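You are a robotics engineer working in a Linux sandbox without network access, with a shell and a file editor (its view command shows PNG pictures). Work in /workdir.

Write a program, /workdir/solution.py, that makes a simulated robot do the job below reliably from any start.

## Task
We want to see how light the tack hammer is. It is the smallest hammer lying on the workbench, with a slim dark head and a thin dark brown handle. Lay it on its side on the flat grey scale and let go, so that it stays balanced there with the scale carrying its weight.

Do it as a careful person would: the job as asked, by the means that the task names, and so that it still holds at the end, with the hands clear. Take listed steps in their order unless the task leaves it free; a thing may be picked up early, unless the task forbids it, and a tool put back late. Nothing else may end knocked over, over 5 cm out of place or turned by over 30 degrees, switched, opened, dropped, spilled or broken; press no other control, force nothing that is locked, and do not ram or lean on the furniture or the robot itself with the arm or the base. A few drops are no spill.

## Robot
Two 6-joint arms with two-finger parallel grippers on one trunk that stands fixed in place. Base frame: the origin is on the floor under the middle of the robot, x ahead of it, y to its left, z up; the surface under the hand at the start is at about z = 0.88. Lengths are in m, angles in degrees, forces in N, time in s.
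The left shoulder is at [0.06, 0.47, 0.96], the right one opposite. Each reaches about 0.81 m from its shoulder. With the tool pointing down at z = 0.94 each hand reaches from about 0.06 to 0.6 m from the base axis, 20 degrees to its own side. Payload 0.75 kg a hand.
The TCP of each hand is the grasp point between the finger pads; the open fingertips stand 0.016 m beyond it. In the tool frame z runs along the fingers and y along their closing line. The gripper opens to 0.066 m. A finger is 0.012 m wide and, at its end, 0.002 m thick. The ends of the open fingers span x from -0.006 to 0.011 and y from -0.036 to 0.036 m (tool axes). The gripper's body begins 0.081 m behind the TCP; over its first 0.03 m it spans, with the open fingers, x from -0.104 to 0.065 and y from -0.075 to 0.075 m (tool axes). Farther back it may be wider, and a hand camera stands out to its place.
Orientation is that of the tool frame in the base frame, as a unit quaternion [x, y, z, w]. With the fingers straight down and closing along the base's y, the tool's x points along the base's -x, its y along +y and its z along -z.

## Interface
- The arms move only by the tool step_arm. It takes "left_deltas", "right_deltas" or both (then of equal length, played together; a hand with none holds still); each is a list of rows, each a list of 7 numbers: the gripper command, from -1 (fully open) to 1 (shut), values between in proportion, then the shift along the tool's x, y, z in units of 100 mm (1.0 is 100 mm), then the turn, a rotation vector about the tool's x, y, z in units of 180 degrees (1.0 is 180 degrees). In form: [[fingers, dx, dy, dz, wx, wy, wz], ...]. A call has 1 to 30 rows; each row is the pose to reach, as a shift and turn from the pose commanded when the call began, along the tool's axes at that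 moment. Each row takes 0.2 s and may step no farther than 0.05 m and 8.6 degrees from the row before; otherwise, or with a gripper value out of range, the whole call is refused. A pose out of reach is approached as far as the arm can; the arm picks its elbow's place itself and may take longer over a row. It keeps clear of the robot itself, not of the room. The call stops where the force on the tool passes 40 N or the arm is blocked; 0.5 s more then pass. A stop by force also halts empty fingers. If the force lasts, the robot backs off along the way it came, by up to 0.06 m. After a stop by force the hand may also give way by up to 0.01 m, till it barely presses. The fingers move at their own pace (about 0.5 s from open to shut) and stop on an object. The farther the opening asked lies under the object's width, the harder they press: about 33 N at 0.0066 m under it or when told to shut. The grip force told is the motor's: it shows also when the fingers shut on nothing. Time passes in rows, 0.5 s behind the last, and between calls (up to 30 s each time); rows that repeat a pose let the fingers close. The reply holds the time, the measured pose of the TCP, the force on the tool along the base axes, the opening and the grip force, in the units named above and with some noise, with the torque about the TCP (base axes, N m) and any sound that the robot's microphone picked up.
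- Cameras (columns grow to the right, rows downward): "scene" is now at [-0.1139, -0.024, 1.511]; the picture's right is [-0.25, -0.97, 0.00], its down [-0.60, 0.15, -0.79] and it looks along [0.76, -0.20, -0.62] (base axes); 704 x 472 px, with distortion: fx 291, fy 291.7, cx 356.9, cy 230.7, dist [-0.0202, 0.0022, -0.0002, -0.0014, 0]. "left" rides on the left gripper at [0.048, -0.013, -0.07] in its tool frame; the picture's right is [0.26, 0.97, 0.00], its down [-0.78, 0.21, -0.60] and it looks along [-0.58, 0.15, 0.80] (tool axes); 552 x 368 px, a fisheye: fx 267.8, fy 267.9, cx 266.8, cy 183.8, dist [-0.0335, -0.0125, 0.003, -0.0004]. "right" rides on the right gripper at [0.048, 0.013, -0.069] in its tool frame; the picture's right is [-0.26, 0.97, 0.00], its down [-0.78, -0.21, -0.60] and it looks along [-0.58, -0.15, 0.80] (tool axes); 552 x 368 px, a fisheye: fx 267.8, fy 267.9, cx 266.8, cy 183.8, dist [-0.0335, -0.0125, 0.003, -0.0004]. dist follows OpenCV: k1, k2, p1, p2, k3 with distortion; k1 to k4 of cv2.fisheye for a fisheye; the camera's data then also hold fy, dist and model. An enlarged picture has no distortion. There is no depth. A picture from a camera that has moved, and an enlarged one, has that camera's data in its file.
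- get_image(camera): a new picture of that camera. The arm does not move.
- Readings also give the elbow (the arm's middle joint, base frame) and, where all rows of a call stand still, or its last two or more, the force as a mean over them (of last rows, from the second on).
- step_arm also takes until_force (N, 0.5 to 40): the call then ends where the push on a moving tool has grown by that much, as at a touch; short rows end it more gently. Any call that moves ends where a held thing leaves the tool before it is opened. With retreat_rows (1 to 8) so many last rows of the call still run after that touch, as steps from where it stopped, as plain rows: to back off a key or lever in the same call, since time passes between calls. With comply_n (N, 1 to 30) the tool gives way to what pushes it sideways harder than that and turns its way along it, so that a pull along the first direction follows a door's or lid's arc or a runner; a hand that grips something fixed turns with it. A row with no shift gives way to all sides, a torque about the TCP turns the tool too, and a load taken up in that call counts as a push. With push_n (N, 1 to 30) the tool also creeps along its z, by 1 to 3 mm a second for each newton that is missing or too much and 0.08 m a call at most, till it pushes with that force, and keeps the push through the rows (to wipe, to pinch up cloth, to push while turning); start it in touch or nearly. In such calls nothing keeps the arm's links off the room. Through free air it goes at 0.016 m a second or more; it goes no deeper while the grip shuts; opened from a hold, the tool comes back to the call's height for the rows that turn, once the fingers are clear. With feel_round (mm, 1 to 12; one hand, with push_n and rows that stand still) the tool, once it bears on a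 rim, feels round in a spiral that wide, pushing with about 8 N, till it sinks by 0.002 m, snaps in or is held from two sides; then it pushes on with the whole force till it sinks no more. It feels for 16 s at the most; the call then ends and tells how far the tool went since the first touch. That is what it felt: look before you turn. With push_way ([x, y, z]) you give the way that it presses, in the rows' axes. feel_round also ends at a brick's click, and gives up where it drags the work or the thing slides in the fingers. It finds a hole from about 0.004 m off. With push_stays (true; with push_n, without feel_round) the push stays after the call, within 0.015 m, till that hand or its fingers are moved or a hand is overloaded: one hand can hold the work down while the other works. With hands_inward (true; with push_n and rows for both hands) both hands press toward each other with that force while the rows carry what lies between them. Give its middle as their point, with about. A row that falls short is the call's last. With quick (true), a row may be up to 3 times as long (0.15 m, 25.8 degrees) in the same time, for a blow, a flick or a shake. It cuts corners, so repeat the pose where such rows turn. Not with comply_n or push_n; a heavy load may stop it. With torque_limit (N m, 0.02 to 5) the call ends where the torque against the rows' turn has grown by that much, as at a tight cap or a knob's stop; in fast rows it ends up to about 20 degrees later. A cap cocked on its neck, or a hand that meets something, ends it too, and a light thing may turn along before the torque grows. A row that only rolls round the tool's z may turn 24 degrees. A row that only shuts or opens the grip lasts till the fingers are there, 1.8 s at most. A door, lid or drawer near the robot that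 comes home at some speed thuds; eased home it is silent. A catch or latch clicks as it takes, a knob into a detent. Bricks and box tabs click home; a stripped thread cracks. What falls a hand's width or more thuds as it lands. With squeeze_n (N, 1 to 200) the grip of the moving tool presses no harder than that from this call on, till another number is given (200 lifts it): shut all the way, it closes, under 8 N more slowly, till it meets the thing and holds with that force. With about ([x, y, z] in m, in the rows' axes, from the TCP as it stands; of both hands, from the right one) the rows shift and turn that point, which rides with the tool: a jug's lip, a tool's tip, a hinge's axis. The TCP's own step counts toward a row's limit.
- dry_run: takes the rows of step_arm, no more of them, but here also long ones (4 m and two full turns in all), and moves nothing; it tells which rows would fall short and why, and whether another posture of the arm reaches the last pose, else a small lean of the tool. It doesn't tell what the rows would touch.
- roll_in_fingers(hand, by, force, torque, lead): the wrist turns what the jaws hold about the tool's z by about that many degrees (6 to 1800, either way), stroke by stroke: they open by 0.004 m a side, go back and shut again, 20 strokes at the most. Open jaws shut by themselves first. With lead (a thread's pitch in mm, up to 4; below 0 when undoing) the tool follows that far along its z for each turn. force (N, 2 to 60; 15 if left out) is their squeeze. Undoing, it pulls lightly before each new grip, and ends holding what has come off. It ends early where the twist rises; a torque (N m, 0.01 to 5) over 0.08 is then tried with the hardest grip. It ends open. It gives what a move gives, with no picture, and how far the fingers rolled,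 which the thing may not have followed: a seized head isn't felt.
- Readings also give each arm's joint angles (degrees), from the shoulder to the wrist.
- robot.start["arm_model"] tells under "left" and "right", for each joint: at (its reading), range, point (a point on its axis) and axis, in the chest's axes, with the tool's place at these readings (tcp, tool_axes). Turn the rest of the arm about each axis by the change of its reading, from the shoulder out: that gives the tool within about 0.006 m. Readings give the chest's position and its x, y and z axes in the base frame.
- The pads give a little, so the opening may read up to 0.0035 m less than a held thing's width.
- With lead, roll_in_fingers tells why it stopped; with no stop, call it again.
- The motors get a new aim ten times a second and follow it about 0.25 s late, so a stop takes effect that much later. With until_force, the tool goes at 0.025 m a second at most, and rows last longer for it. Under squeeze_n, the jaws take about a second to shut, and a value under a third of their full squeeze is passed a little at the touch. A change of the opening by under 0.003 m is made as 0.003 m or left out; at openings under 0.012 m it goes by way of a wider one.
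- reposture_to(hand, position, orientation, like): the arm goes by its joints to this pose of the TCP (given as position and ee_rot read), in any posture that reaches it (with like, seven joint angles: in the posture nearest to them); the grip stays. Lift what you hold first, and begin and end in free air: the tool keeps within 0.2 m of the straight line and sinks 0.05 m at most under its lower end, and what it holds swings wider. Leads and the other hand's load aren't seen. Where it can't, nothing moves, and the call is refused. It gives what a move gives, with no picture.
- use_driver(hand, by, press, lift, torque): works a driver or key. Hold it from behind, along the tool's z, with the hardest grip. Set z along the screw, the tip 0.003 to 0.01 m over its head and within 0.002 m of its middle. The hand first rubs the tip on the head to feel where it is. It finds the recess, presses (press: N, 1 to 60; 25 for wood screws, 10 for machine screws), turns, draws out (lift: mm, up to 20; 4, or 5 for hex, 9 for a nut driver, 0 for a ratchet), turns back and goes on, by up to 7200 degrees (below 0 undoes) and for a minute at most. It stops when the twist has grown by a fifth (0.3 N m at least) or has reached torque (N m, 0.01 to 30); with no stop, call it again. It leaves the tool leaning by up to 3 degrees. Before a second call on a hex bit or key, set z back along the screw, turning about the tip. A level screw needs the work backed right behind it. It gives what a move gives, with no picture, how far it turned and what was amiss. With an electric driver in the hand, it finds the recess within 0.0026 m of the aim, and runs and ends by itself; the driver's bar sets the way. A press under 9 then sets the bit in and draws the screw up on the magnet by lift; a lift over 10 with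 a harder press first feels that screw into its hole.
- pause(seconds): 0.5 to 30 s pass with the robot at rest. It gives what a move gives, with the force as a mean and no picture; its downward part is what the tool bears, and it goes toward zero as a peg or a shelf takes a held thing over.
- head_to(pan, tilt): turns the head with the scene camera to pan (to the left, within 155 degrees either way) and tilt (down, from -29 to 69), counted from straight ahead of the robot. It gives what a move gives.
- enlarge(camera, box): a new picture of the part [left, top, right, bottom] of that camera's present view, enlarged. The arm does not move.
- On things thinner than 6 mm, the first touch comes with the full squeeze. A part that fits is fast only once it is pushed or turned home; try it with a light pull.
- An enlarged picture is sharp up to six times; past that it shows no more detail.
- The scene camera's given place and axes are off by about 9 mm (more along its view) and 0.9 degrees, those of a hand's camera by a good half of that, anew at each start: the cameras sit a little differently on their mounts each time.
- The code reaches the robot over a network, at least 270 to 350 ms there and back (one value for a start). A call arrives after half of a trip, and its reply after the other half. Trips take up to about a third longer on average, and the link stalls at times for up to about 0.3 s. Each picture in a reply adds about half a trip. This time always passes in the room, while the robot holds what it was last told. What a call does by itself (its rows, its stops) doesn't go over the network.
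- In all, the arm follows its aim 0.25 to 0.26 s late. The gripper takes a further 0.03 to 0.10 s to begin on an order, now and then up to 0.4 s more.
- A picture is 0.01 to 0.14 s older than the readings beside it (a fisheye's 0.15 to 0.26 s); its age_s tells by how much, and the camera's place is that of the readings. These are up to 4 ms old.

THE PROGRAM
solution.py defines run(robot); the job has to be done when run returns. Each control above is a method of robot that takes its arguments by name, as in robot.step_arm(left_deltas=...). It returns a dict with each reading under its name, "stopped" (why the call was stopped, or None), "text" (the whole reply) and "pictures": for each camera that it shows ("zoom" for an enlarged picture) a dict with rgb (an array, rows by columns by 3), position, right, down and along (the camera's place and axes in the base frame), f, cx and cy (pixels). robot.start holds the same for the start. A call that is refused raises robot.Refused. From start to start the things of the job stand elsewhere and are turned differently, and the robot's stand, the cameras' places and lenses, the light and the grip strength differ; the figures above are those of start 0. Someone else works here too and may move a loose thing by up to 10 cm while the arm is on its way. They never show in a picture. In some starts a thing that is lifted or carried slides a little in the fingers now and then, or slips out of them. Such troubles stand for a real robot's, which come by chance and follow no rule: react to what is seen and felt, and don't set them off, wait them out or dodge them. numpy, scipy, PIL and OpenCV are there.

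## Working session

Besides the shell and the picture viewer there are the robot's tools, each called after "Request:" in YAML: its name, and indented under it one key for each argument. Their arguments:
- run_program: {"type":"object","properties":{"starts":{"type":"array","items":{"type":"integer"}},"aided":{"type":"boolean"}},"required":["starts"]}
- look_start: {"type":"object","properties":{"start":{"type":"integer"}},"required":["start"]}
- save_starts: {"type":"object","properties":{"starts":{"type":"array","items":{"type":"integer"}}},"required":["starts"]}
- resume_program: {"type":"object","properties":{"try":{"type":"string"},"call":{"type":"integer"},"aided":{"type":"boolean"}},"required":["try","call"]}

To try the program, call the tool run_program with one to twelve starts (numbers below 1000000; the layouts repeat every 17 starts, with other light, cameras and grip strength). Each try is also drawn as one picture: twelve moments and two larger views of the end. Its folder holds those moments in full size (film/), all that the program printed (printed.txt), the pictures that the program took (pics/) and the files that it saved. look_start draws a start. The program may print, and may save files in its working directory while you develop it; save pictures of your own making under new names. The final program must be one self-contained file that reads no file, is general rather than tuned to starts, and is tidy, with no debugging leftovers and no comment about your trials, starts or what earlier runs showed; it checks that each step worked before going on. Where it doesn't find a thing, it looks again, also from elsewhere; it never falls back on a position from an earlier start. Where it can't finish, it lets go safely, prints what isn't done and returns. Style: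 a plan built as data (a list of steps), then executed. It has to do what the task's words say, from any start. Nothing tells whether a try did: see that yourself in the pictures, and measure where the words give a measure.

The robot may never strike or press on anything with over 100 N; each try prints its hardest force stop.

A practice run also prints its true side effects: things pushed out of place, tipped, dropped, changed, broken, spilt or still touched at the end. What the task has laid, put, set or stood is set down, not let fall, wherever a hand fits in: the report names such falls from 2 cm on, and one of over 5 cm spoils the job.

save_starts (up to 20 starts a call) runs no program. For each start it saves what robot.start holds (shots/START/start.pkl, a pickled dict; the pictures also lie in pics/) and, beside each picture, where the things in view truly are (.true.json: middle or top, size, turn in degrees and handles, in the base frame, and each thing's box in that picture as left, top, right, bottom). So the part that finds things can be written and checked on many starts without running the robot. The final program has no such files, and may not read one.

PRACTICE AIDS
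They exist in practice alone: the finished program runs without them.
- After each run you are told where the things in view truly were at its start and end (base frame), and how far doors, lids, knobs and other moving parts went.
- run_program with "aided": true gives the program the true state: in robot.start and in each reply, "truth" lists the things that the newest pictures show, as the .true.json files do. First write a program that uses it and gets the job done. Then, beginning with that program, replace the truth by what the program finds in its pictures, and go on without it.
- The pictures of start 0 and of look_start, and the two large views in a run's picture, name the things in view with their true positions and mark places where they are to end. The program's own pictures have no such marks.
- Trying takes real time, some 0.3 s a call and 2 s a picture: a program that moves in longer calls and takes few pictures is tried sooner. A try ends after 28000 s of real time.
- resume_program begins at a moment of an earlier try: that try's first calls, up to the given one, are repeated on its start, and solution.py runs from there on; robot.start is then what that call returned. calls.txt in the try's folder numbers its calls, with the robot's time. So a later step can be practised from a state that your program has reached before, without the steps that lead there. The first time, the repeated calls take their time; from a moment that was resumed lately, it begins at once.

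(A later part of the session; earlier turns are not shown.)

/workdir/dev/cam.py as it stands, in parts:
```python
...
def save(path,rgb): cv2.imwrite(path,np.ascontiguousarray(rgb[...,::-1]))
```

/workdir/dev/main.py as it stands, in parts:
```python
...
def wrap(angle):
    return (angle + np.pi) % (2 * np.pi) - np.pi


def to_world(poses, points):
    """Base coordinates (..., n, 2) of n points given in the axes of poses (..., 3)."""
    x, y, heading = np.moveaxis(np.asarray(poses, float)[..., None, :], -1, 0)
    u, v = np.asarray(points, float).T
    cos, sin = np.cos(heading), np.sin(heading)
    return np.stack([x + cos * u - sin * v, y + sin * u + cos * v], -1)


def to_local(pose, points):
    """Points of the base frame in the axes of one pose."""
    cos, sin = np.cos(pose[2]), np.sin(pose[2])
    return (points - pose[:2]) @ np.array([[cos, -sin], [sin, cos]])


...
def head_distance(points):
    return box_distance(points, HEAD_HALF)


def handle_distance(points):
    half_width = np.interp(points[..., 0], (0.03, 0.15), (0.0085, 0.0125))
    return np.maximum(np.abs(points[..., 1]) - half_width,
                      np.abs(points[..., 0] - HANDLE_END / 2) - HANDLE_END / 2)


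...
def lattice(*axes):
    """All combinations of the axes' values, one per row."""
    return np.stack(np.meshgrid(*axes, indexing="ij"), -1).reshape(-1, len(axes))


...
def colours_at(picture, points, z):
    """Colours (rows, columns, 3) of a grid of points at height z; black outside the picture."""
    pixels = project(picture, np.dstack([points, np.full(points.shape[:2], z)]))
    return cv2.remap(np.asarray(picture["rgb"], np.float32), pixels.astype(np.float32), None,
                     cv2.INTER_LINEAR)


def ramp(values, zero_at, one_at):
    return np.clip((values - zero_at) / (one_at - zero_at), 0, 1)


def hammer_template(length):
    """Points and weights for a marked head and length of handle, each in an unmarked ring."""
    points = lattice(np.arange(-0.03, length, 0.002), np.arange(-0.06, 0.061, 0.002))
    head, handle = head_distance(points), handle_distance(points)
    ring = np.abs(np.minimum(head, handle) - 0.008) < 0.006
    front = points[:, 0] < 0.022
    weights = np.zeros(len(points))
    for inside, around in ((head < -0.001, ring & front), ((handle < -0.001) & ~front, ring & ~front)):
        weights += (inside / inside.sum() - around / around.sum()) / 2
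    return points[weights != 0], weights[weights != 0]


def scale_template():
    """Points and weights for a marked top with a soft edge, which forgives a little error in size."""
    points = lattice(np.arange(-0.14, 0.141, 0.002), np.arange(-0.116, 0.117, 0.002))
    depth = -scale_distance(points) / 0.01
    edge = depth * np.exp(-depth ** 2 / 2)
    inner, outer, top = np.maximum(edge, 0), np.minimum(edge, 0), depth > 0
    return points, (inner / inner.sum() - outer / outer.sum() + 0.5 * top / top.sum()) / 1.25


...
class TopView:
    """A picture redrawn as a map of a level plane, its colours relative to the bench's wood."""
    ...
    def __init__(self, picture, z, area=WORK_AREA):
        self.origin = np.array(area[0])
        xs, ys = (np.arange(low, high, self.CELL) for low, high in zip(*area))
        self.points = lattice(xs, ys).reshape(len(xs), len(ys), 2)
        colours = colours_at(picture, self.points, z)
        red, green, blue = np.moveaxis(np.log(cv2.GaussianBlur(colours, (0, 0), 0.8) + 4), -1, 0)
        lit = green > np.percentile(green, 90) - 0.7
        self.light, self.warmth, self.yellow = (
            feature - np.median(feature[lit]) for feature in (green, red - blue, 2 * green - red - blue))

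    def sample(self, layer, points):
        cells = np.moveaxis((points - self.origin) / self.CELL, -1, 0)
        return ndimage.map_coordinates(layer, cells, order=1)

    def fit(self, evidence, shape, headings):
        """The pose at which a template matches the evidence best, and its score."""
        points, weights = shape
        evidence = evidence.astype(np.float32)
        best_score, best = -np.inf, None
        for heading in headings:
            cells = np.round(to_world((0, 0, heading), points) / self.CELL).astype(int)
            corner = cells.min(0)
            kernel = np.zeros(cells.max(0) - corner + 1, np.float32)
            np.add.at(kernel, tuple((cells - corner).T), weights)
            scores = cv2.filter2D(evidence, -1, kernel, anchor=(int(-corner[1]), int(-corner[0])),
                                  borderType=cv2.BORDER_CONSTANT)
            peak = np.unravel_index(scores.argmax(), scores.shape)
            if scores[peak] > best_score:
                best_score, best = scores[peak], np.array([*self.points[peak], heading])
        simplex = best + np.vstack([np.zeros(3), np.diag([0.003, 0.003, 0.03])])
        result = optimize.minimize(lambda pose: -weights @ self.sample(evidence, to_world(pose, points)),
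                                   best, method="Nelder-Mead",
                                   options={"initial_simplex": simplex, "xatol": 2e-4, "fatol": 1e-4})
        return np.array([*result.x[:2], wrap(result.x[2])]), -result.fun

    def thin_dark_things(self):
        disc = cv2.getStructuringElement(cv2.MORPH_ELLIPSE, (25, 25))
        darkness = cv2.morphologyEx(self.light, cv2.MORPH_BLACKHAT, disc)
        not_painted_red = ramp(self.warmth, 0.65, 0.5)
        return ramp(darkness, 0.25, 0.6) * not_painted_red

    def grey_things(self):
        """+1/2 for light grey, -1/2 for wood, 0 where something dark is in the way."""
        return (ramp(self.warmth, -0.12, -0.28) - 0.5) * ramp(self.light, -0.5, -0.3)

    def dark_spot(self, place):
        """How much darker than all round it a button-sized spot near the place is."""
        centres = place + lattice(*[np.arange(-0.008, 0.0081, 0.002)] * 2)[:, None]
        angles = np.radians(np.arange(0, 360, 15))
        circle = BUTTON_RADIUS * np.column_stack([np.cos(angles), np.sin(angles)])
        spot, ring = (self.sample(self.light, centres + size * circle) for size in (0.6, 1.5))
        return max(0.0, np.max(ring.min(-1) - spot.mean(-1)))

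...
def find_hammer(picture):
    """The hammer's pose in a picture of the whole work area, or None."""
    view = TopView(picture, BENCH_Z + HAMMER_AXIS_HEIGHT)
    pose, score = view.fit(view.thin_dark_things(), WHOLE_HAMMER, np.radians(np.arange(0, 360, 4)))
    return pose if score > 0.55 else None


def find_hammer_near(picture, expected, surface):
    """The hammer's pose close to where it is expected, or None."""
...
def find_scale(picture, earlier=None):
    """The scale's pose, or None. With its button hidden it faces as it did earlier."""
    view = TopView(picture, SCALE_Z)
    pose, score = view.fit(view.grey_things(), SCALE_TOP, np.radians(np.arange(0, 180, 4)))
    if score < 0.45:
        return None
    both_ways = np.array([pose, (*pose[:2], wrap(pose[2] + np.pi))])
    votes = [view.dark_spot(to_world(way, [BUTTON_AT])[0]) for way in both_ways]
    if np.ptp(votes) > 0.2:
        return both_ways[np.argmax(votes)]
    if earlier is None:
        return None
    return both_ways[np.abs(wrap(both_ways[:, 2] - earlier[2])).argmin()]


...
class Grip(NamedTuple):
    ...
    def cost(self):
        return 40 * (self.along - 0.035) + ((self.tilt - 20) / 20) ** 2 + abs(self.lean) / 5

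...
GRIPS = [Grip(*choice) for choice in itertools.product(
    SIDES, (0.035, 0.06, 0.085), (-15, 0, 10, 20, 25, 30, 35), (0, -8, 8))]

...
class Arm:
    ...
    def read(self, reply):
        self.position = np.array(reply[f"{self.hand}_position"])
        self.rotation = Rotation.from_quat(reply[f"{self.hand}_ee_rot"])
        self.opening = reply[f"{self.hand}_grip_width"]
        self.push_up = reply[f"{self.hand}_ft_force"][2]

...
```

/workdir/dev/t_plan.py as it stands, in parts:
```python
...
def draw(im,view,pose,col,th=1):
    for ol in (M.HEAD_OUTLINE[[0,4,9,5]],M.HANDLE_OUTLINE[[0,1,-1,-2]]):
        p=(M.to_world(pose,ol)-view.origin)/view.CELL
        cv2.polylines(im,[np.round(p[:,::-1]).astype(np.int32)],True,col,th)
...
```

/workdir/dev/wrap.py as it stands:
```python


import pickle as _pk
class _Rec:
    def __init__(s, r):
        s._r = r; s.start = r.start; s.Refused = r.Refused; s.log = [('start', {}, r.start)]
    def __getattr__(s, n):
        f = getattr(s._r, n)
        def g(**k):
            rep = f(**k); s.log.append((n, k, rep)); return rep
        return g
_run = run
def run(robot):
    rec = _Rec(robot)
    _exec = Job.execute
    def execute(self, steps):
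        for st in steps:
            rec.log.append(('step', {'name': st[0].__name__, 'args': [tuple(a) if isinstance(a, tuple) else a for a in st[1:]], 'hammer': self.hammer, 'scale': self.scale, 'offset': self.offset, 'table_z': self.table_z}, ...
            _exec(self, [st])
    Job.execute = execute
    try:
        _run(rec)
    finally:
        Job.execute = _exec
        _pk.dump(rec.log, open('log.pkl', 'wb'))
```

View /tmp/a.png

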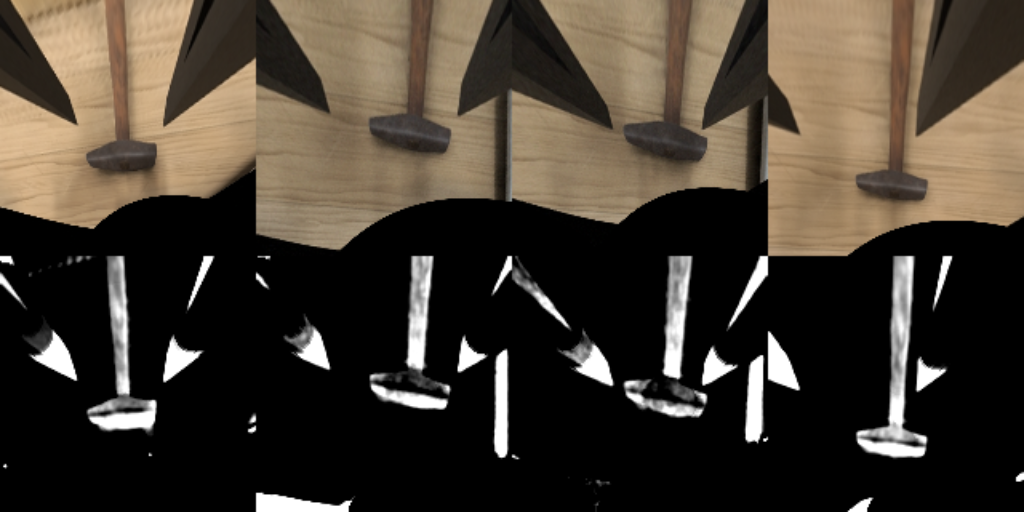

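```bash
cd /workdir; python - <<'EOF'
s=open('dev/main.py').read()
s=s.replace('''    """Points and weights for a marked head and length of handle, each in an unmarked ring."""''','''    """Points, and weights for two parts: a marked head and handle, each in an unmarked ring."""''')
s=s.replace('''    weights = np.zeros(len(points))
    for inside, around in ((head < -0.001, ring & front), ((handle < -0.001) & ~front, ring & ~front)):
        weights += (inside / inside.sum() - around / around.sum()) / 2
    return points[weights != 0], weights[weights != 0]
''','''    parts = ((head < -0.001, ring & front), ((handle < -0.001) & ~front, ring & ~front))
    weights = np.array([inside / inside.sum() - around / around.sum() for inside, around in parts])
    return points[weights.any(0)], weights[:, weights.any(0)]
''')
s=s.replace('''    return points, (inner / inner.sum() - outer / outer.sum() + 0.5 * top / top.sum()) / 1.25
''','''    return points, np.array([inner / inner.sum() - outer / outer.sum() + 0.5 * top / top.sum()]) / 1.25
''')
s=s.replace('''        """The pose at which a template matches the evidence best, and its score."""
        points, weights = shape
''','''        """The pose at which a template matches the evidence best, and its worst part's score."""
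        points, parts = shape
        weights = parts.mean(0)
''')
s=s.replace('''        return np.array([*result.x[:2], wrap(result.x[2])]), -result.fun
''','''        pose = np.array([*result.x[:2], wrap(result.x[2])])
        return pose, np.min(parts @ self.sample(evidence, to_world(pose, points)))
''')
s=s.replace('''        darkness = cv2.morphologyEx(self.light, cv2.MORPH_BLACKHAT, disc)
''','''        tone = self.light + 0.6 * np.minimum(self.warmth, 0)
        darkness = cv2.morphologyEx(tone, cv2.MORPH_BLACKHAT, disc)
''')
s=s.replace("return ramp(darkness, 0.25, 0.6) * not_painted_red","return ramp(darkness, 0.25, 0.55) * not_painted_red")
open('dev/main.py','w').write(s)
EOF
cat > /tmp/t.py <<'EOF'
import sys,glob,time,pickle; sys.path.insert(0,'/workdir/dev')
import numpy as np, cv2, main as M
from cam import truth, save, start
np.set_printoptions(precision=2, suppress=True, linewidth=200, floatmode='fixed')
ims=[]
for path in sorted(glob.glob('/workdir/runs/00[34]_start*/log.pkl')):
    log=pickle.load(open(path,'rb'))
    Z=[r['pictures']['zoom'] for n,k,r in log if n=='enlarge']
    L=[r['pictures']['left'] for n,k,r in log if n=='get_image' and k['camera']=='left']
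    A=np.radians(np.arange(0,360,4))
    v=M.TopView(Z[0],0.89); e=v.thin_dark_things(); h,hs=v.fit(e,M.WHOLE_HAMMER,A)
    p=M.to_local(h,v.points); e2=e*(np.minimum(M.head_distance(p),M.handle_distance(p))>0.012)
    fp,fs=v.fit(e2,M.WHOLE_HAMMER,A)
    v=M.TopView(Z[3] if '003' in path else Z[-2],0.89); es=v.fit(v.thin_dark_things(),M.WHOLE_HAMMER,A)[1]
    out=f'{path[14:-8]} true {hs:.2f} end {es:.2f} false {fs:.2f} {fp}'
    for l in L[:2]:
        mid=M.to_world(h,[(0.05,0)])[0]
        v=M.TopView(l,0.89,(mid-0.16,mid+0.16)); e=v.thin_dark_things(); hd=h[2]+np.radians(np.arange(-32,33,4))
        n,s=v.fit(e,M.HAMMER_FRONT,hd); p=M.to_local(n,v.points); e2=e*(np.minimum(M.head_distance(p),M.handle_distance(p))>0.012)
        out+=f' | {s:.2f} false {v.fit(e2,M.HAMMER_FRONT,hd)[1]:.2f}'
        if s<0.70: ims.append(np.vstack([M.colours_at(l,v.points,0.89).astype(np.uint8)[::-1,::-1][:160,:160],np.dstack([(e*255).astype(np.uint8)]*3)[::-1,::-1][:160,:160]]))
    print(out)
if ims: save('/tmp/a.png',cv2.resize(np.hstack(ims),None,fx=1.6,fy=1.6))
EOF
python /tmp/t.py
```

```text
003_start1 true 0.88 end 0.44 false 0.30 [0.15 0.22 1.60] | 0.90 false 0.29 | 0.77 false 0.29
003_start10 true 0.82 end 0.75 false 0.49 [ 0.19  0.43 -1.57] | 0.90 false 0.29 | 0.88 false 0.29
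003_start11 true 0.80 end 0.73 false 0.43 [ 0.19  0.43 -1.54] | 0.88 false 0.36 | 0.78 false 0.36
003_start13 true 0.84 end 0.50 false 0.41 [0.17 0.24 1.54] | 0.81 false 0.13 | 0.74 false 0.28
003_start14 true 0.83 end 0.47 false 0.28 [ 0.16  0.39 -1.50] | 0.72 false 0.18 | 0.66 false 0.00
003_start15 true 0.85 end 0.49 false 0.45 [0.18 0.23 1.53] | 0.76 false 0.02 | 0.73 false 0.02
003_start16 true 0.80 end 0.78 false 0.37 [0.17 0.25 1.52] | 0.88 false 0.30 | 0.86 false 0.29
003_start2 true 0.80 end 0.47 false 0.30 [ 0.16  0.39 -1.50] | 0.91 false 0.29 | 0.90 false 0.29
003_start6 true 0.86 end 0.74 false 0.28 [ 0.18 -0.32  1.61] | 0.54 false 0.16 | 0.47 false 0.00
003_start7 true 0.86 end 0.57 false 0.41 [ 0.19 -0.31  1.63] | 0.89 false 0.15 | 0.84 false 0.00
003_start8 true 0.84 end 0.48 false 0.34 [0.15 0.25 1.59] | 0.70 false 0.15 | 0.61 false 0.18
003_start9 true 0.88 end 0.43 false 0.36 [ 0.18 -0.33  1.59] | 0.75 false 0.03 | 0.73 false 0.04
004_start100 true 0.84 end 0.50 false 0.40 [0.17 0.23 1.53] | 0.75 false 0.25 | 0.79 false 0.32
004_start101 true 0.85 end 0.44 false -0.01 [ 0.18 -0.41 -3.04] | 0.89 false 0.28 | 0.91 false 0.29
004_start102 true 0.79 end 0.82 false 0.18 [ 0.19 -0.31 -1.47]
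004_start103 true 0.84 end 0.56 false -0.01 [ 0.17 -0.43 -3.10] | 0.87 false -0.00 | 0.82 false 0.06
004_start104 true 0.75 end 0.46 false 0.39 [0.18 0.26 1.55] | 0.81 false 0.00 | 0.73 false 0.03
004_start105 true 0.86 end 0.42 false 0.20 [ 0.80 -0.47  1.47] | 0.92 false 0.29 | 0.91 false 0.30
```

```bash
cd /workdir; cat > /tmp/t.py <<'EOF'
import sys,glob,time,pickle; sys.path.insert(0,'/workdir/dev')
import numpy as np, cv2, main as M
from cam import truth, save, start
from t_plan import draw
np.set_printoptions(precision=2, suppress=True, linewidth=200, floatmode='fixed')
ims=[]
for path,kind in (('003_start9','e'),('004_start105','e'),('004_start101','e'),('003_start6','n'),('003_start8','n'),('003_start14','n')):
    log=pickle.load(open(f'/workdir/runs/{path}/log.pkl','rb'))
    Z=[r['pictures']['zoom'] for n,k,r in log if n=='enlarge']
    L=[r['pictures']['left'] for n,k,r in log if n=='get_image' and k['camera']=='left']
    if kind=='e': pic=Z[3] if '003' in path else Z[-2]; h=(lambda v:v.fit(v.thin_dark_things(),M.WHOLE_HAMMER,np.radians(np.arange(0,360,4)))[0])(M.TopView(pic,0.89)); T=M.WHOLE_HAMMER
    else: pic=L[1]; h=M.find_hammer(Z[0]); T=M.HAMMER_FRONT
    mid=M.to_world(h,[(0.07,0)])[0]
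    v=M.TopView(pic,0.89,(mid-0.16,mid+0.16)); e=v.thin_dark_things(); n,s=v.fit(e,T,h[2]+np.radians(np.arange(-32,33,4)))
    hp=M.lattice(np.arange(-0.008,0.009,0.004),[-0.02,0,0.02])
    print(path,T[1]@v.sample(e,M.to_world(n,T[0])),'light',v.sample(v.light,M.to_world(n,hp)).reshape(5,3).mean(1),'warm',v.sample(v.warmth,M.to_world(n,hp)).reshape(5,3).mean(1))
    E=np.dstack([(e*255).astype(np.uint8)]*3); draw(E,v,n,(255,0,0))
    ims.append(np.vstack([M.colours_at(pic,v.points,0.89).astype(np.uint8)[::-1,::-1][:160,:160],E[::-1,::-1][:160,:160]]))
save('/tmp/a.png',cv2.resize(np.hstack(ims),None,fx=1.7,fy=1.7))
EOF
python /tmp/t.py
```

```text
003_start9 [0.84 0.44] light [-0.71 -0.57 -0.55 -0.57 -0.58] warm [-0.20 -0.21 -0.21 -0.21 -0.22]
004_start105 [0.86 0.51] light [-1.06 -0.83 -0.54 -0.57 -0.61] warm [-0.18 -0.19 -0.20 -0.19 -0.18]
004_start101 [0.85 0.50] light [-1.04 -0.76 -0.48 -0.55 -0.59] warm [-0.20 -0.21 -0.23 -0.20 -0.21]
003_start6 [0.47 0.80] light [-1.11 -1.17 -1.08 -0.96 -0.87] warm [-0.04 -0.08 -0.14 -0.20 -0.25]
003_start8 [0.62 0.75] light [-1.26 -1.31 -1.27 -1.16 -1.02] warm [-0.01 -0.01 -0.06 -0.11 -0.19]
003_start14 [0.66 0.73] light [-1.26 -1.28 -1.25 -1.16 -1.06] warm [-0.03 -0.03 -0.07 -0.11 -0.17]
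```

View /tmp/a.png

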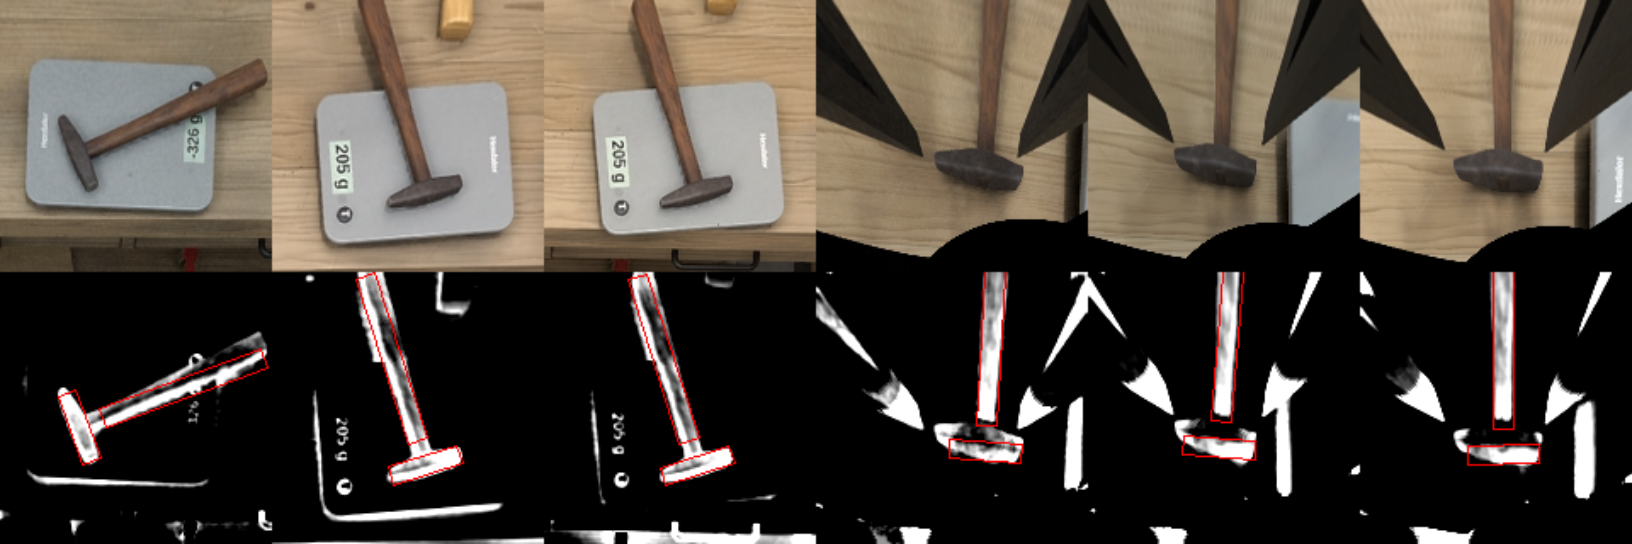

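```bash
cd /workdir; python - <<'EOF'
s=open('dev/main.py').read()
s=s.replace('''        tone = self.light + 0.6 * np.minimum(self.warmth, 0)
        darkness = cv2.morphologyEx(tone, cv2.MORPH_BLACKHAT, disc)
''','''        darkness = cv2.morphologyEx(self.light, cv2.MORPH_BLACKHAT, disc)
''')
s=s.replace("(25, 25)","(35, 35)").replace("ramp(darkness, 0.25, 0.55)","ramp(darkness, 0.22, 0.5)")
open('dev/main.py','w').write(s)
EOF
cat > dev/t_false.py <<'EOF'
import sys,glob,time,pickle; sys.path.insert(0,'/workdir/dev')
import numpy as np, cv2, main as M
from cam import truth, save, start
np.set_printoptions(precision=2, suppress=True, linewidth=200, floatmode='fixed')
ims=[]
for path in sorted(glob.glob('/workdir/runs/00[34]_start*/log.pkl')):
    log=pickle.load(open(path,'rb'))
    Z=[r['pictures']['zoom'] for n,k,r in log if n=='enlarge']
    L=[r['pictures']['left'] for n,k,r in log if n=='get_image' and k['camera']=='left']
    A=np.radians(np.arange(0,360,4))
    v=M.TopView(Z[0],0.89); e=v.thin_dark_things(); h,hs=v.fit(e,M.WHOLE_HAMMER,A)
    p=M.to_local(h,v.points); e2=e*(np.minimum(M.head_distance(p),M.handle_distance(p))>0.012)
    fp,fs=v.fit(e2,M.WHOLE_HAMMER,A)
    v=M.TopView(Z[3] if '003' in path else Z[-2],0.89); es=v.fit(v.thin_dark_things(),M.WHOLE_HAMMER,A)[1]
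    out=f'{path[14:-8]} true {hs:.2f} end {es:.2f} false {fs:.2f} {fp}'
    for l in L[:2]:
        mid=M.to_world(h,[(0.05,0)])[0]
        v=M.TopView(l,0.89,(mid-0.16,mid+0.16)); e=v.thin_dark_things(); hd=h[2]+np.radians(np.arange(-32,33,4))
        n,s=v.fit(e,M.HAMMER_FRONT,hd); p=M.to_local(n,v.points); e2=e*(np.minimum(M.head_distance(p),M.handle_distance(p))>0.012)
        out+=f' | {s:.2f} false {v.fit(e2,M.HAMMER_FRONT,hd)[1]:.2f}'
        if s<0.60: ims.append(np.vstack([M.colours_at(l,v.points,0.89).astype(np.uint8)[::-1,::-1][:160,:160],np.dstack([(e*255).astype(np.uint8)]*3)[::-1,::-1][:160,:160]]))
    print(out)
if ims: save('/tmp/a.png',cv2.resize(np.hstack(ims),None,fx=1.6,fy=1.6))
EOF
python dev/t_false.py
```

```text
003_start1 true 0.85 end 0.66 false 0.51 [ 0.15  0.42 -1.54] | 0.87 false 0.43 | 0.88 false 0.41
003_start10 true 0.79 end 0.89 false 0.61 [ 0.18  0.43 -1.52] | 0.85 false 0.41 | 0.79 false 0.40
003_start11 true 0.78 end 0.89 false 0.60 [ 0.19  0.43 -1.52] | 0.84 false 0.44 | 0.84 false 0.38
003_start13 true 0.81 end 0.65 false 0.54 [ 0.17  0.43 -1.54] | 0.77 false 0.13 | 0.66 false 0.44
003_start14 true 0.80 end 0.69 false 0.57 [ 0.16  0.43 -1.53] | 0.73 false 0.18 | 0.65 false 0.20
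003_start15 true 0.81 end 0.69 false 0.62 [ 0.18  0.43 -1.54] | 0.75 false 0.09 | 0.61 false 0.09
003_start16 true 0.78 end 0.80 false 0.51 [ 0.17  0.43 -1.54] | 0.86 false 0.39 | 0.82 false 0.39
003_start2 true 0.78 end 0.66 false 0.55 [ 0.16  0.43 -1.55] | 0.88 false 0.38 | 0.85 false 0.35
003_start6 true 0.84 end 0.77 false 0.58 [ 0.16  0.43 -1.54] | 0.66 false 0.19 | 0.62 false 0.39
003_start7 true 0.83 end 0.74 false 0.45 [ 0.16  0.43 -1.62] | 0.84 false 0.17 | 0.75 false 0.23
003_start8 true 0.81 end 0.60 false 0.58 [ 0.15  0.43 -1.53] | 0.70 false 0.15 | 0.60 false 0.18
003_start9 true 0.84 end 0.73 false 0.52 [ 0.17  0.43 -1.57] | 0.75 false 0.11 | 0.68 false 0.07
004_start100 true 0.82 end 0.83 false 0.45 [ 0.20 -0.34  1.54] | 0.75 false 0.10 | 0.70 false 0.08
004_start101 true 0.82 end 0.76 false 0.27 [ 0.78 -0.36  1.64] | 0.85 false 0.39 | 0.87 false 0.36
004_start102 true 0.77 end 0.80 false 0.36 [ 0.20 -0.31  1.46]
004_start103 true 0.82 end 0.56 false 0.33 [ 0.18 -0.14 -1.62] | 0.84 false 0.40 | 0.76 false 0.40
004_start104 true 0.75 end 0.59 false 0.39 [0.18 0.26 1.55] | 0.75 false 0.08 | 0.64 false 0.11
004_start105 true 0.82 end 0.71 false 0.36 [ 0.17  0.43 -1.54] | 0.87 false 0.40 | 0.82 false 0.40
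```

```bash
cd /workdir; cat > /tmp/t.py <<'EOF'
import sys,glob,time,pickle; sys.path.insert(0,'/workdir/dev')
import numpy as np, cv2, main as M
from cam import truth, save, start
np.set_printoptions(precision=2, suppress=True, linewidth=200, floatmode='fixed')
ims=[]
hp=M.lattice(np.arange(0.03,0.14,0.003),[-0.004,0,0.004])
for i,path in enumerate(sorted(glob.glob('/workdir/runs/00[34]_start*/log.pkl'))):
    log=pickle.load(open(path,'rb'))
    Z=[r['pictures']['zoom'] for n,k,r in log if n=='enlarge']
    L=[r['pictures']['left'] for n,k,r in log if n=='get_image' and k['camera']=='left']
    if not L: continue
    h0=M.find_hammer(Z[0]); out=path[14:-8]; row=[]
    for pic in (Z[0],Z[3] if '003' in path else Z[-2],L[1]):
        if pic is L[1]:
            h=M.find_hammer_near(pic,h0,0.88); mid=h[:2]; v=M.TopView(pic,0.89,(mid-0.16,mid+0.16))
        else: v=M.TopView(pic,0.89); h=v.fit(v.thin_dark_things(),M.WHOLE_HAMMER,np.radians(np.arange(0,360,4)))[0]
        red=(v.warmth-v.yellow)/2
        out+=f" | L{np.percentile(v.sample(v.light,M.to_world(h,hp)),[10,90])} R{np.percentile(v.sample(red,M.to_world(h,hp)),[10,50,90])}"
        im=np.clip(128+red*400,0,255).astype(np.uint8)[::-1,::-1]; row.append(cv2.resize(im,(int(350*im.shape[1]/im.shape[0]),350)))
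    print(out)
    if i in (0,8,15): ims.append(np.hstack([r[:, :460] for r in row])[:,:1260])
save('/tmp/a.png',np.dstack([np.vstack(ims)]*3))
EOF
python /tmp/t.py
```

```text
003_start1 | L[-0.75 -0.58] R[0.13 0.15 0.18] | L[-0.68 -0.43] R[0.10 0.13 0.15] | L[-0.72 -0.49] R[0.14 0.15 0.18]
003_start10 | L[-0.69 -0.52] R[0.13 0.15 0.17] | L[-0.61 -0.46] R[0.13 0.15 0.17] | L[-0.72 -0.50] R[0.12 0.14 0.16]
003_start11 | L[-0.69 -0.53] R[0.13 0.14 0.16] | L[-0.60 -0.48] R[0.13 0.15 0.17] | L[-0.67 -0.50] R[0.12 0.14 0.17]
003_start13 | L[-0.72 -0.55] R[0.13 0.14 0.16] | L[-0.65 -0.45] R[0.10 0.12 0.14] | L[-0.71 -0.46] R[0.12 0.13 0.15]
003_start14 | L[-0.75 -0.59] R[0.13 0.14 0.16] | L[-0.66 -0.43] R[0.09 0.12 0.14] | L[-0.75 -0.45] R[-0.01  0.12  0.14]
003_start15 | L[-0.72 -0.56] R[0.13 0.15 0.17] | L[-0.67 -0.39] R[0.09 0.11 0.14] | L[-0.62 -0.45] R[0.11 0.13 0.15]
003_start16 | L[-0.78 -0.59] R[0.13 0.14 0.16] | L[-0.64 -0.50] R[0.13 0.15 0.17] | L[-0.83 -0.51] R[0.13 0.14 0.16]
003_start2 | L[-0.77 -0.59] R[0.13 0.14 0.16] | L[-0.69 -0.42] R[0.10 0.12 0.14] | L[-0.75 -0.52] R[0.14 0.15 0.17]
003_start6 | L[-0.69 -0.53] R[0.13 0.14 0.17] | L[-0.64 -0.48] R[0.13 0.15 0.17] | L[-0.85 -0.44] R[0.08 0.13 0.15]
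003_start7 | L[-0.75 -0.58] R[0.13 0.15 0.17] | L[-0.75 -0.48] R[0.11 0.13 0.17] | L[-0.76 -0.50] R[0.11 0.13 0.15]
003_start8 | L[-0.76 -0.59] R[0.13 0.15 0.16] | L[-0.71 -0.44] R[0.10 0.12 0.14] | L[-0.77 -0.47] R[0.08 0.13 0.15]
003_start9 | L[-0.71 -0.56] R[0.13 0.15 0.17] | L[-0.61 -0.34] R[0.08 0.11 0.14] | L[-0.74 -0.50] R[0.11 0.13 0.15]
004_start100 | L[-0.71 -0.55] R[0.13 0.15 0.17] | L[-0.63 -0.47] R[0.12 0.13 0.15] | L[-0.68 -0.49] R[0.12 0.14 0.16]
004_start101 | L[-0.75 -0.57] R[0.13 0.15 0.17] | L[-0.65 -0.43] R[0.11 0.14 0.16] | L[-0.84 -0.52] R[0.13 0.15 0.16]
004_start103 | L[-0.72 -0.56] R[0.13 0.15 0.17] | L[-0.95 -0.41] R[-0.04  0.08  0.15] | L[-0.61 -0.45] R[0.12 0.14 0.16]
004_start104 | L[-0.75 -0.56] R[0.13 0.16 0.17] | L[-0.65 -0.39] R[0.09 0.12 0.14] | L[-0.67 -0.46] R[0.12 0.14 0.15]
004_start105 | L[-0.72 -0.55] R[0.13 0.15 0.16] | L[-0.68 -0.46] R[0.11 0.14 0.16] | L[-0.71 -0.48] R[0.12 0.14 0.16]
```

View /tmp/a.png

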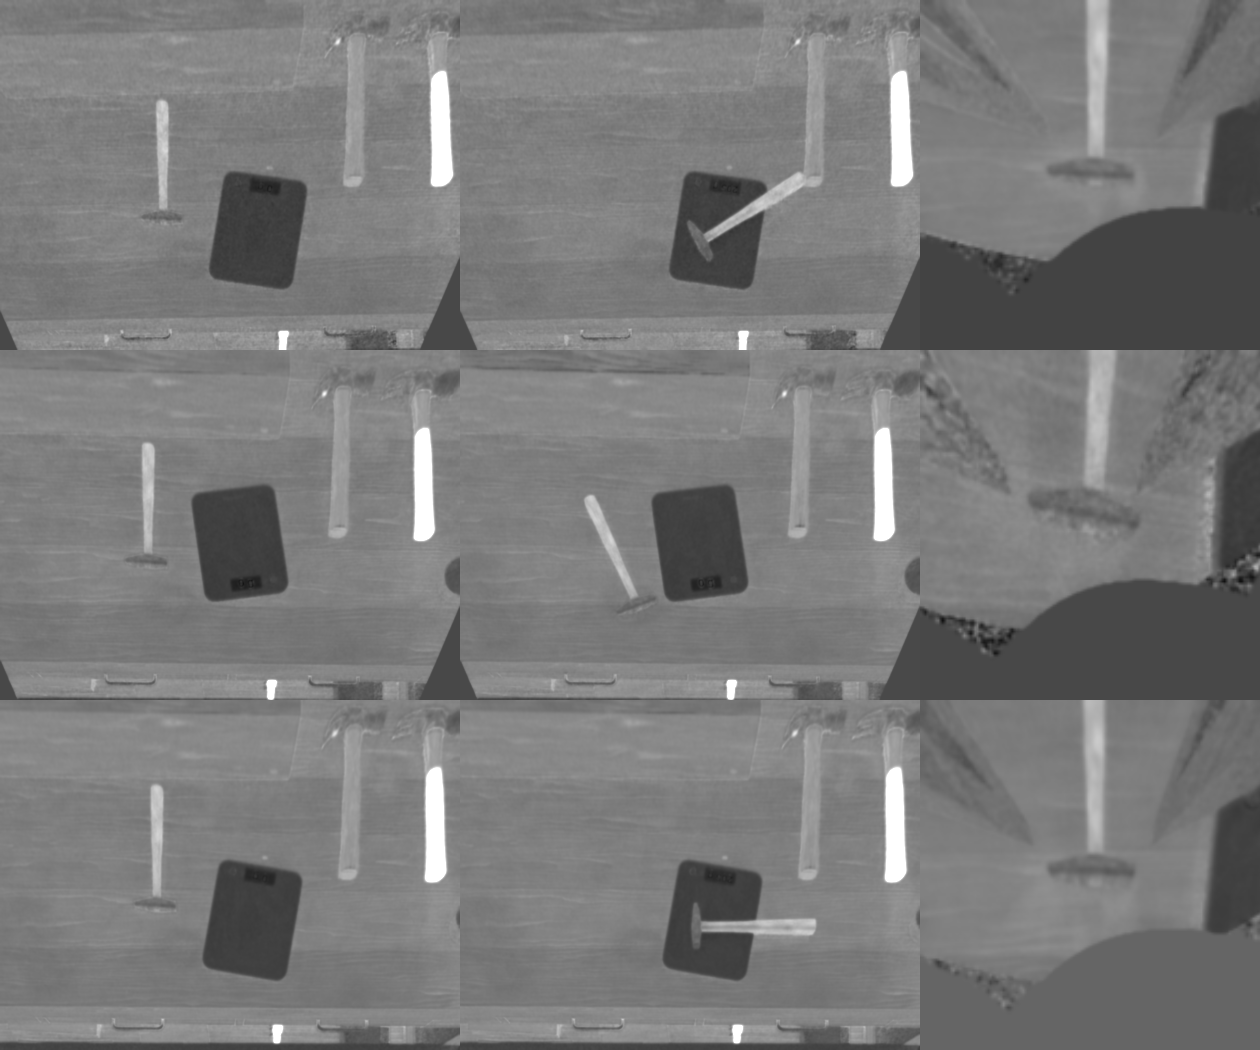

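```bash
cd /workdir; python - <<'EOF'
s=open('dev/main.py').read()
old=s[s.index("        self.light, self.warmth, self.yellow = ("):s.index("    def sample(self")]
s=s.replace(old,'''        self.light, self.red, self.warmth, self.yellow = (
            feature - np.median(feature[lit])
            for feature in (green, red - green, red - blue, 2 * green - red - blue))

''')
old=s[s.index("    def fit(self"):s.index("    def dark_spot")]
s=s.replace(old,'''    def match(self, layer, points, weights):
        """The weighted sum of a layer at points round each of its cells."""
        cells = np.round(points / self.CELL).astype(int)
        corner = cells.min(0)
        kernel = np.zeros(cells.max(0) - corner + 1, np.float32)
        np.add.at(kernel, tuple((cells - corner).T), weights)
        return cv2.filter2D(layer.astype(np.float32), -1, kernel, anchor=(int(-corner[1]), int(-corner[0])),
                            borderType=cv2.BORDER_CONSTANT)

    def fit(self, layers, shape, headings):
        """The pose at which a shape's parts match their layers best, and its worst part's score."""
        points, weights = shape
        parts = list(zip(layers, weights))

        def peak(heading):
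            turned = to_world((0, 0, heading), points)
            total = sum(self.match(layer, turned, part) for layer, part in parts)
            return total.max(), *self.points[np.unravel_index(total.argmax(), total.shape)], heading

        def scores(pose):
            return [part @ self.sample(layer, to_world(pose, points)) for layer, part in parts]

        rough = np.array(max(map(peak, headings))[1:])
        simplex = rough + np.vstack([np.zeros(3), np.diag([0.003, 0.003, 0.03])])
        pose = optimize.minimize(lambda pose: -sum(scores(pose)), rough, method="Nelder-Mead",
                                 options={"initial_simplex": simplex, "xatol": 2e-4, "fatol": 1e-4}).x
        return np.array([*pose[:2], wrap(pose[2])]), min(scores(pose))

    def hammer_layers(self):
        """Where slim dark steel shows, and where dark red-brown wood does."""
        disc = cv2.getStructuringElement(cv2.MORPH_ELLIPSE, (35, 35))
        darkness = cv2.morphologyEx(self.light, cv2.MORPH_BLACKHAT, disc)
        steel = ramp(darkness, 0.25, 0.55) * ramp(self.red, 0.14, 0.08)
        brown = ramp(self.red, 0.03, 0.09) * ramp(self.red, 0.35, 0.25) * ramp(self.light, -0.12, -0.3)
        return steel, brown

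    def scale_layers(self):
        """+1/2 for light grey, -1/2 for wood, 0 where something dark is in the way."""
        return [(ramp(self.warmth, -0.12, -0.28) - 0.5) * ramp(self.light, -0.5, -0.3)]

''')
s=s.replace("view.thin_dark_things()","view.hammer_layers()").replace("view.grey_things()","view.scale_layers()")
open('dev/main.py','w').write(s)
t=open('dev/t_false.py').read()
t=t.replace("v.thin_dark_things()","np.array(v.hammer_layers())").replace("np.dstack([(e*255).astype(np.uint8)]*3)","(np.dstack([e[1],e[0],e[0]])*255).astype(np.uint8)")
open('dev/t_false.py','w').write(t)
EOF
python dev/t_false.py; python dev/t_vision.py
```

```text
003_start1 true 0.86 end 0.89 false 0.13 [ 0.17  0.43 -1.62] | 0.88 false 0.00 | 0.88 false 0.00
003_start10 true 0.77 end 0.88 false 0.22 [ 0.20 -0.36  1.46] | 0.86 false -0.00 | 0.81 false -0.00
003_start11 true 0.76 end 0.87 false 0.22 [ 0.20 -0.36  1.47] | 0.83 false 0.00 | 0.86 false -0.00
003_start13 true 0.80 end 0.88 false 0.16 [ 0.18  0.43 -1.54] | 0.76 false 0.00 | 0.66 false 0.01
003_start14 true 0.77 end 0.90 false 0.09 [ 0.18  0.43 -1.58] | 0.77 false 0.00 | 0.66 false 0.00
003_start15 true 0.79 end 0.89 false 0.21 [ 0.19 -0.34  1.47] | 0.75 false 0.00 | 0.61 false -0.00
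003_start16 true 0.78 end 0.76 false 0.10 [ 0.18  0.43 -1.54] | 0.84 false 0.00 | 0.83 false 0.00
003_start2 true 0.76 end 0.83 false 0.09 [ 0.17  0.43 -1.56] | 0.87 false 0.00 | 0.87 false -0.00
003_start6 true 0.81 end 0.75 false 0.14 [ 0.17  0.43 -1.58] | 0.67 false 0.00 | 0.63 false -0.00
003_start7 true 0.82 end 0.83 false 0.13 [ 0.18  0.43 -1.57] | 0.84 false 0.00 | 0.76 false 0.00
003_start8 true 0.80 end 0.89 false 0.07 [ 0.18  0.43 -1.60] | 0.72 false 0.00 | 0.63 false 0.00
003_start9 true 0.83 end 0.91 false 0.20 [ 0.17  0.43 -1.54] | 0.75 false -0.00 | 0.66 false 0.01
004_start100 true 0.80 end 0.88 false 0.20 [ 0.19 -0.34  1.49] | 0.76 false 0.00 | 0.72 false 0.00
004_start101 true 0.80 end 0.93 false 0.00 [ 0.18 -0.41 -3.14] | 0.84 false 0.00 | 0.88 false 0.00
004_start102 true 0.75 end 0.78 false 0.17 [ 0.19 -0.31  1.44]
004_start103 true 0.80 end 0.83 false 0.00 [ 0.17 -0.43 -3.14] | 0.83 false -0.00 | 0.77 false 0.00
004_start104 true 0.73 end 0.87 false 0.00 [0.19 0.39 3.11] | 0.75 false 0.00 | 0.65 false -0.00
004_start105 true 0.82 end 0.90 false -0.00 [ 0.19 -0.45 -3.14] | 0.87 false 0.00 | 0.85 false -0.00
1 H [-31.0  -6.0   0.0]/0.86 S [-25.4  -3.3   0.8]/0.96 hov [0.4 1.4 0.2]/0.66 fin [-0.3 -0.5 -0.1]/0.87 0.89 True | far [-17.8  13.3  -1.5]/0.87 near [-12.4  13.0  -2.1]/0.88 over None 1.4s
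2 H [-5.0  0.0  0.0]/0.76 S [-7.0 -9.3 -0.3]/0.87 hov [-4.1 -0.2  0.3]/0.65 fin [-0.4  1.4  0.3]/0.78 0.83 True | far [-2.3 -0.0 -3.7]/0.87 near [-3.9  0.0 -3.7]/0.87 over None 1.4s
6 H [-17.4  24.0  -0.7]/0.81 S [-22.2  26.1   0.0]/0.95 hov [-0.4  0.5  0.5]/0.86 fin [ 0.1 -0.1  0.1]/0.94 0.75 False | far [ 12.4 -14.2  -4.1]/0.67 near [  3.2 -16.2  -3.6]/0.63 over None 1.3s
7 H [-11.0   0.0   0.0]/0.82 S [-11.7   4.9   0.5]/0.94 hov [-0.2  0.2 -0.1]/0.72 fin [ 0.2  0.5 -0.0]/0.85 0.83 True | far [-1.3  0.5 -3.4]/0.83 near [ 0.1  2.0 -3.3]/0.77 over None 1.3s
8 H [-17.6  -2.1  -1.0]/0.80 S [-16.6  -4.4   0.1]/0.97 hov [-1.1 -0.0  0.4]/0.68 fin [0.3 0.6 0.2]/0.87 0.89 True | far [10.2 -0.2 -3.6]/0.72 near [ 7.4 -0.3 -3.2]/0.63 over [15.8  2.0 -3.6]/0.66 1.3s
9 H [-4.7  2.0 -0.5]/0.83 S [-2.8  2.2  0.2]/0.94 hov [-0.5  0.8  0.7]/0.65 fin [ 0.4  0.1 -0.1]/0.86 0.91 True | far [-22.4   1.9  -3.5]/0.76 near [-10.2   3.9  -3.4]/0.66 over None 1.3s
10 H [3.0 2.0 0.0]/0.77 S [6.4 3.8 0.7]/0.95 hov [-0.1  0.1  0.0]/0.94 fin [ 0.0 -0.0 -0.0]/0.95 0.88 False | far [-2.7  2.6 -5.2]/0.86 near [-2.8  3.6 -5.2]/0.80 over [ 4.6  4.4 -4.6]/0.57 1.3s
11 H [1.0 8.0 0.0]/0.76 S [3.3 6.9 0.4]/0.94 hov [ 0.3  0.0 -0.2]/0.86 fin [-0.0 -0.0  0.0]/0.94 0.87 False | far [-15.2  10.1   2.2]/0.83 near [-8.8  7.3  2.0]/0.85 over None 1.3s
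13 H [ 7.0 18.0  0.0]/0.80 S [ 9.2 15.1  0.2]/0.94 hov [-3.5  1.0  1.5]/0.66 fin [0.4 0.6 0.2]/0.85 0.88 True | far [ 5.6  3.5 -3.4]/0.75 near [ 8.0  3.3 -3.5]/0.66 over [10.1  4.5 -3.2]/0.59 1.4s
14 H [-13.0   4.0   0.0]/0.77 S [-13.0   5.2   0.7]/0.96 hov [-1.7  0.6  0.5]/0.71 fin [-0.0 -0.0 -0.0]/0.87 0.90 False | far [ 6.0 -2.0  0.0]/0.77 near [ 2.3 -3.9  0.8]/0.67 over None 1.3s
15 H [-14.6  -1.6  -0.7]/0.79 S [-11.5  -0.0  -0.1]/0.93 hov [-0.1  0.4 -0.3]/0.71 fin [-0.5 -0.1  0.0]/0.85 0.89 True | far [-9.2  2.1  2.6]/0.76 near [-0.1  2.0  2.8]/0.62 over None 1.3s
16 H [ 0.2 -2.2 -1.6]/0.78 S [-0.9 -4.0 -0.7]/0.89 hov [-0.3  0.1 -0.1]/0.90 fin [-0.0  0.1  0.0]/0.89 0.76 False | far [13.2 -2.3 -1.8]/0.84 near [ 8.9 -4.1 -1.9]/0.83 over None 1.4s
```

```bash
cd /workdir; sed -i 's/return pose if score > 0.55 else None/return pose if score > 0.42 else None/' dev/main.py; cat > /tmp/t.py <<'EOF'
import sys,glob,time,pickle; sys.path.insert(0,'/workdir/dev')
import numpy as np, cv2, main as M
from scipy.spatial.transform import Rotation as R
from cam import truth, save, start
np.set_printoptions(precision=1, suppress=True, linewidth=200, floatmode='fixed')
ims=[]
for i,path in enumerate(sorted(glob.glob('/workdir/runs/003_start*/log.pkl'))):
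    log=pickle.load(open(path,'rb'))
    Z=[r['pictures']['zoom'] for n,k,r in log if n=='enlarge']
    idx=[j for j,(n,k,r) in enumerate(log) if n=='get_image' and k['camera']=='left']
    L=[log[j][2]['pictures']['left'] for j in idx]
    rep=[r for n,k,r in log[:idx[3]] if 'left_position' in r][-1]; p=np.array(rep['left_position']); rot=R.from_quat(rep['left_ee_rot'])
    h0=M.find_hammer(Z[0]); far=M.find_hammer_near(L[0],h0,0.88); near=M.find_hammer_near(L[1],h0,0.88)
    x=rot.apply([-1,0,0]); hd=np.arctan2(x[1],x[0]); tilt=np.degrees(np.arcsin(x[2])); tcp=np.array([p[0],p[1],hd])
    us=np.arange(-0.07,0.05,0.0005); vs=np.arange(-0.05,0.0501,0.0005)
    pts=M.to_world(tcp,M.lattice(us,vs)).reshape(len(us),len(vs),2)
    c=M.colours_at(L[3],pts,p[2]); lg=np.log(cv2.GaussianBlur(c,(0,0),2)+4); red=lg[...,0]-lg[...,1]
    prof=red[:,90:111].mean(1); hi=prof[(us>0)&(us<0.03)].mean(); 
    lo_i=np.argmin(prof[us<-0.01]); j=lo_i+np.argmax(prof[lo_i:]>(prof[lo_i]+hi)/2)
    print(path[14:-8],f'tilt {tilt:.0f} z {p[2]:.3f} inhand along {-(us[j]-0.011)*1000:.0f}','far',-M.to_local(tcp,far[:2])*1000,'near',-M.to_local(tcp,near[:2])*1000)
    im=c.astype(np.uint8).copy(); im[j,80:120]=(0,255,0); im[140,95:105]=(255,0,0); ims.append(im[::-1,::-1])
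save('/tmp/a.png',np.vstack([np.hstack(ims[:6]),np.hstack(ims[6:])]))
EOF
python /tmp/t.py
```

```text
003_start1 tilt 26 z 0.895 inhand along 72 far [ 58.8 -15.3] near [ 53.0 -14.5]
003_start10 tilt 25 z 0.898 inhand along 73 far [42.0 -2.9] near [42.1 -4.0]
003_start11 tilt 26 z 0.897 inhand along 72 far [ 53.2 -11.4] near [46.2 -9.0]
003_start13 tilt 31 z 0.899 inhand along 76 far [38.5 -4.2] near [35.1 -4.0]
003_start14 tilt 36 z 0.901 inhand along 37 far [35.3  2.1] near [39.8  4.1]
003_start15 tilt 35 z 0.897 inhand along 37 far [48.2 -5.5] near [37.7 -5.0]
003_start16 tilt 21 z 0.901 inhand along 69 far [25.4  1.0] near [29.9  2.3]
003_start2 tilt 21 z 0.900 inhand along 71 far [41.9 -0.8] near [43.8 -0.9]
003_start6 tilt 30 z 0.904 inhand along 74 far [27.5 12.3] near [36.4 13.9]
003_start7 tilt 26 z 0.899 inhand along 47 far [45.4 -3.6] near [43.6 -5.3]
003_start8 tilt 35 z 0.900 inhand along 31 far [28.5 -0.6] near [31.2 -0.1]
003_start9 tilt 35 z 0.896 inhand along 44 far [64.7 -1.5] near [52.7 -3.3]
```

View /tmp/a.png

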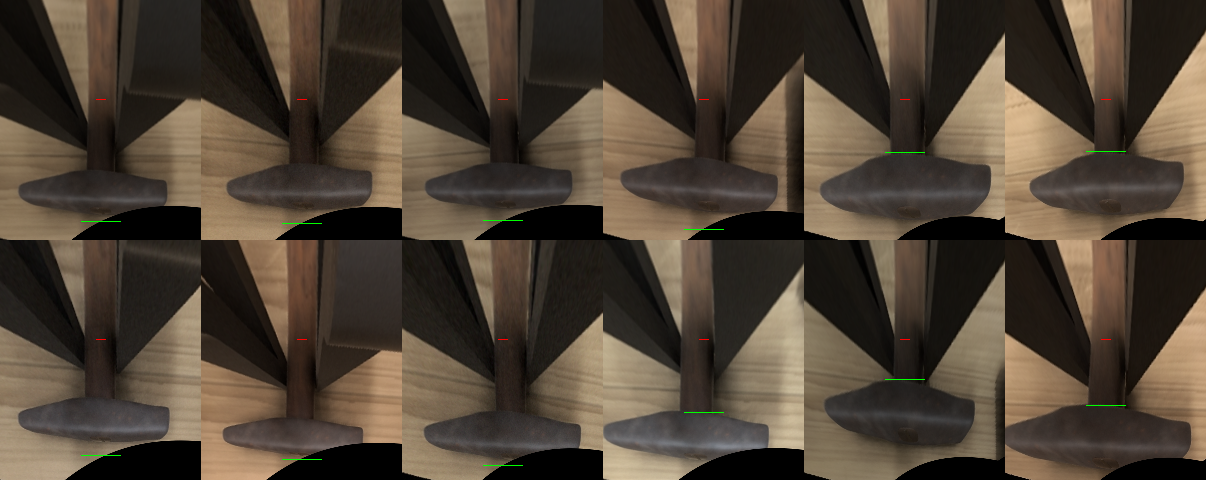

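```bash
cd /workdir; sed -i 's/(0.035, 0.06, 0.085)/(0.04, 0.06, 0.085)/; s/self.along - 0.035/self.along - 0.04/' dev/main.py; cat dev/main.py dev/wrap.py > solution.py
```

```text
(no output)
```

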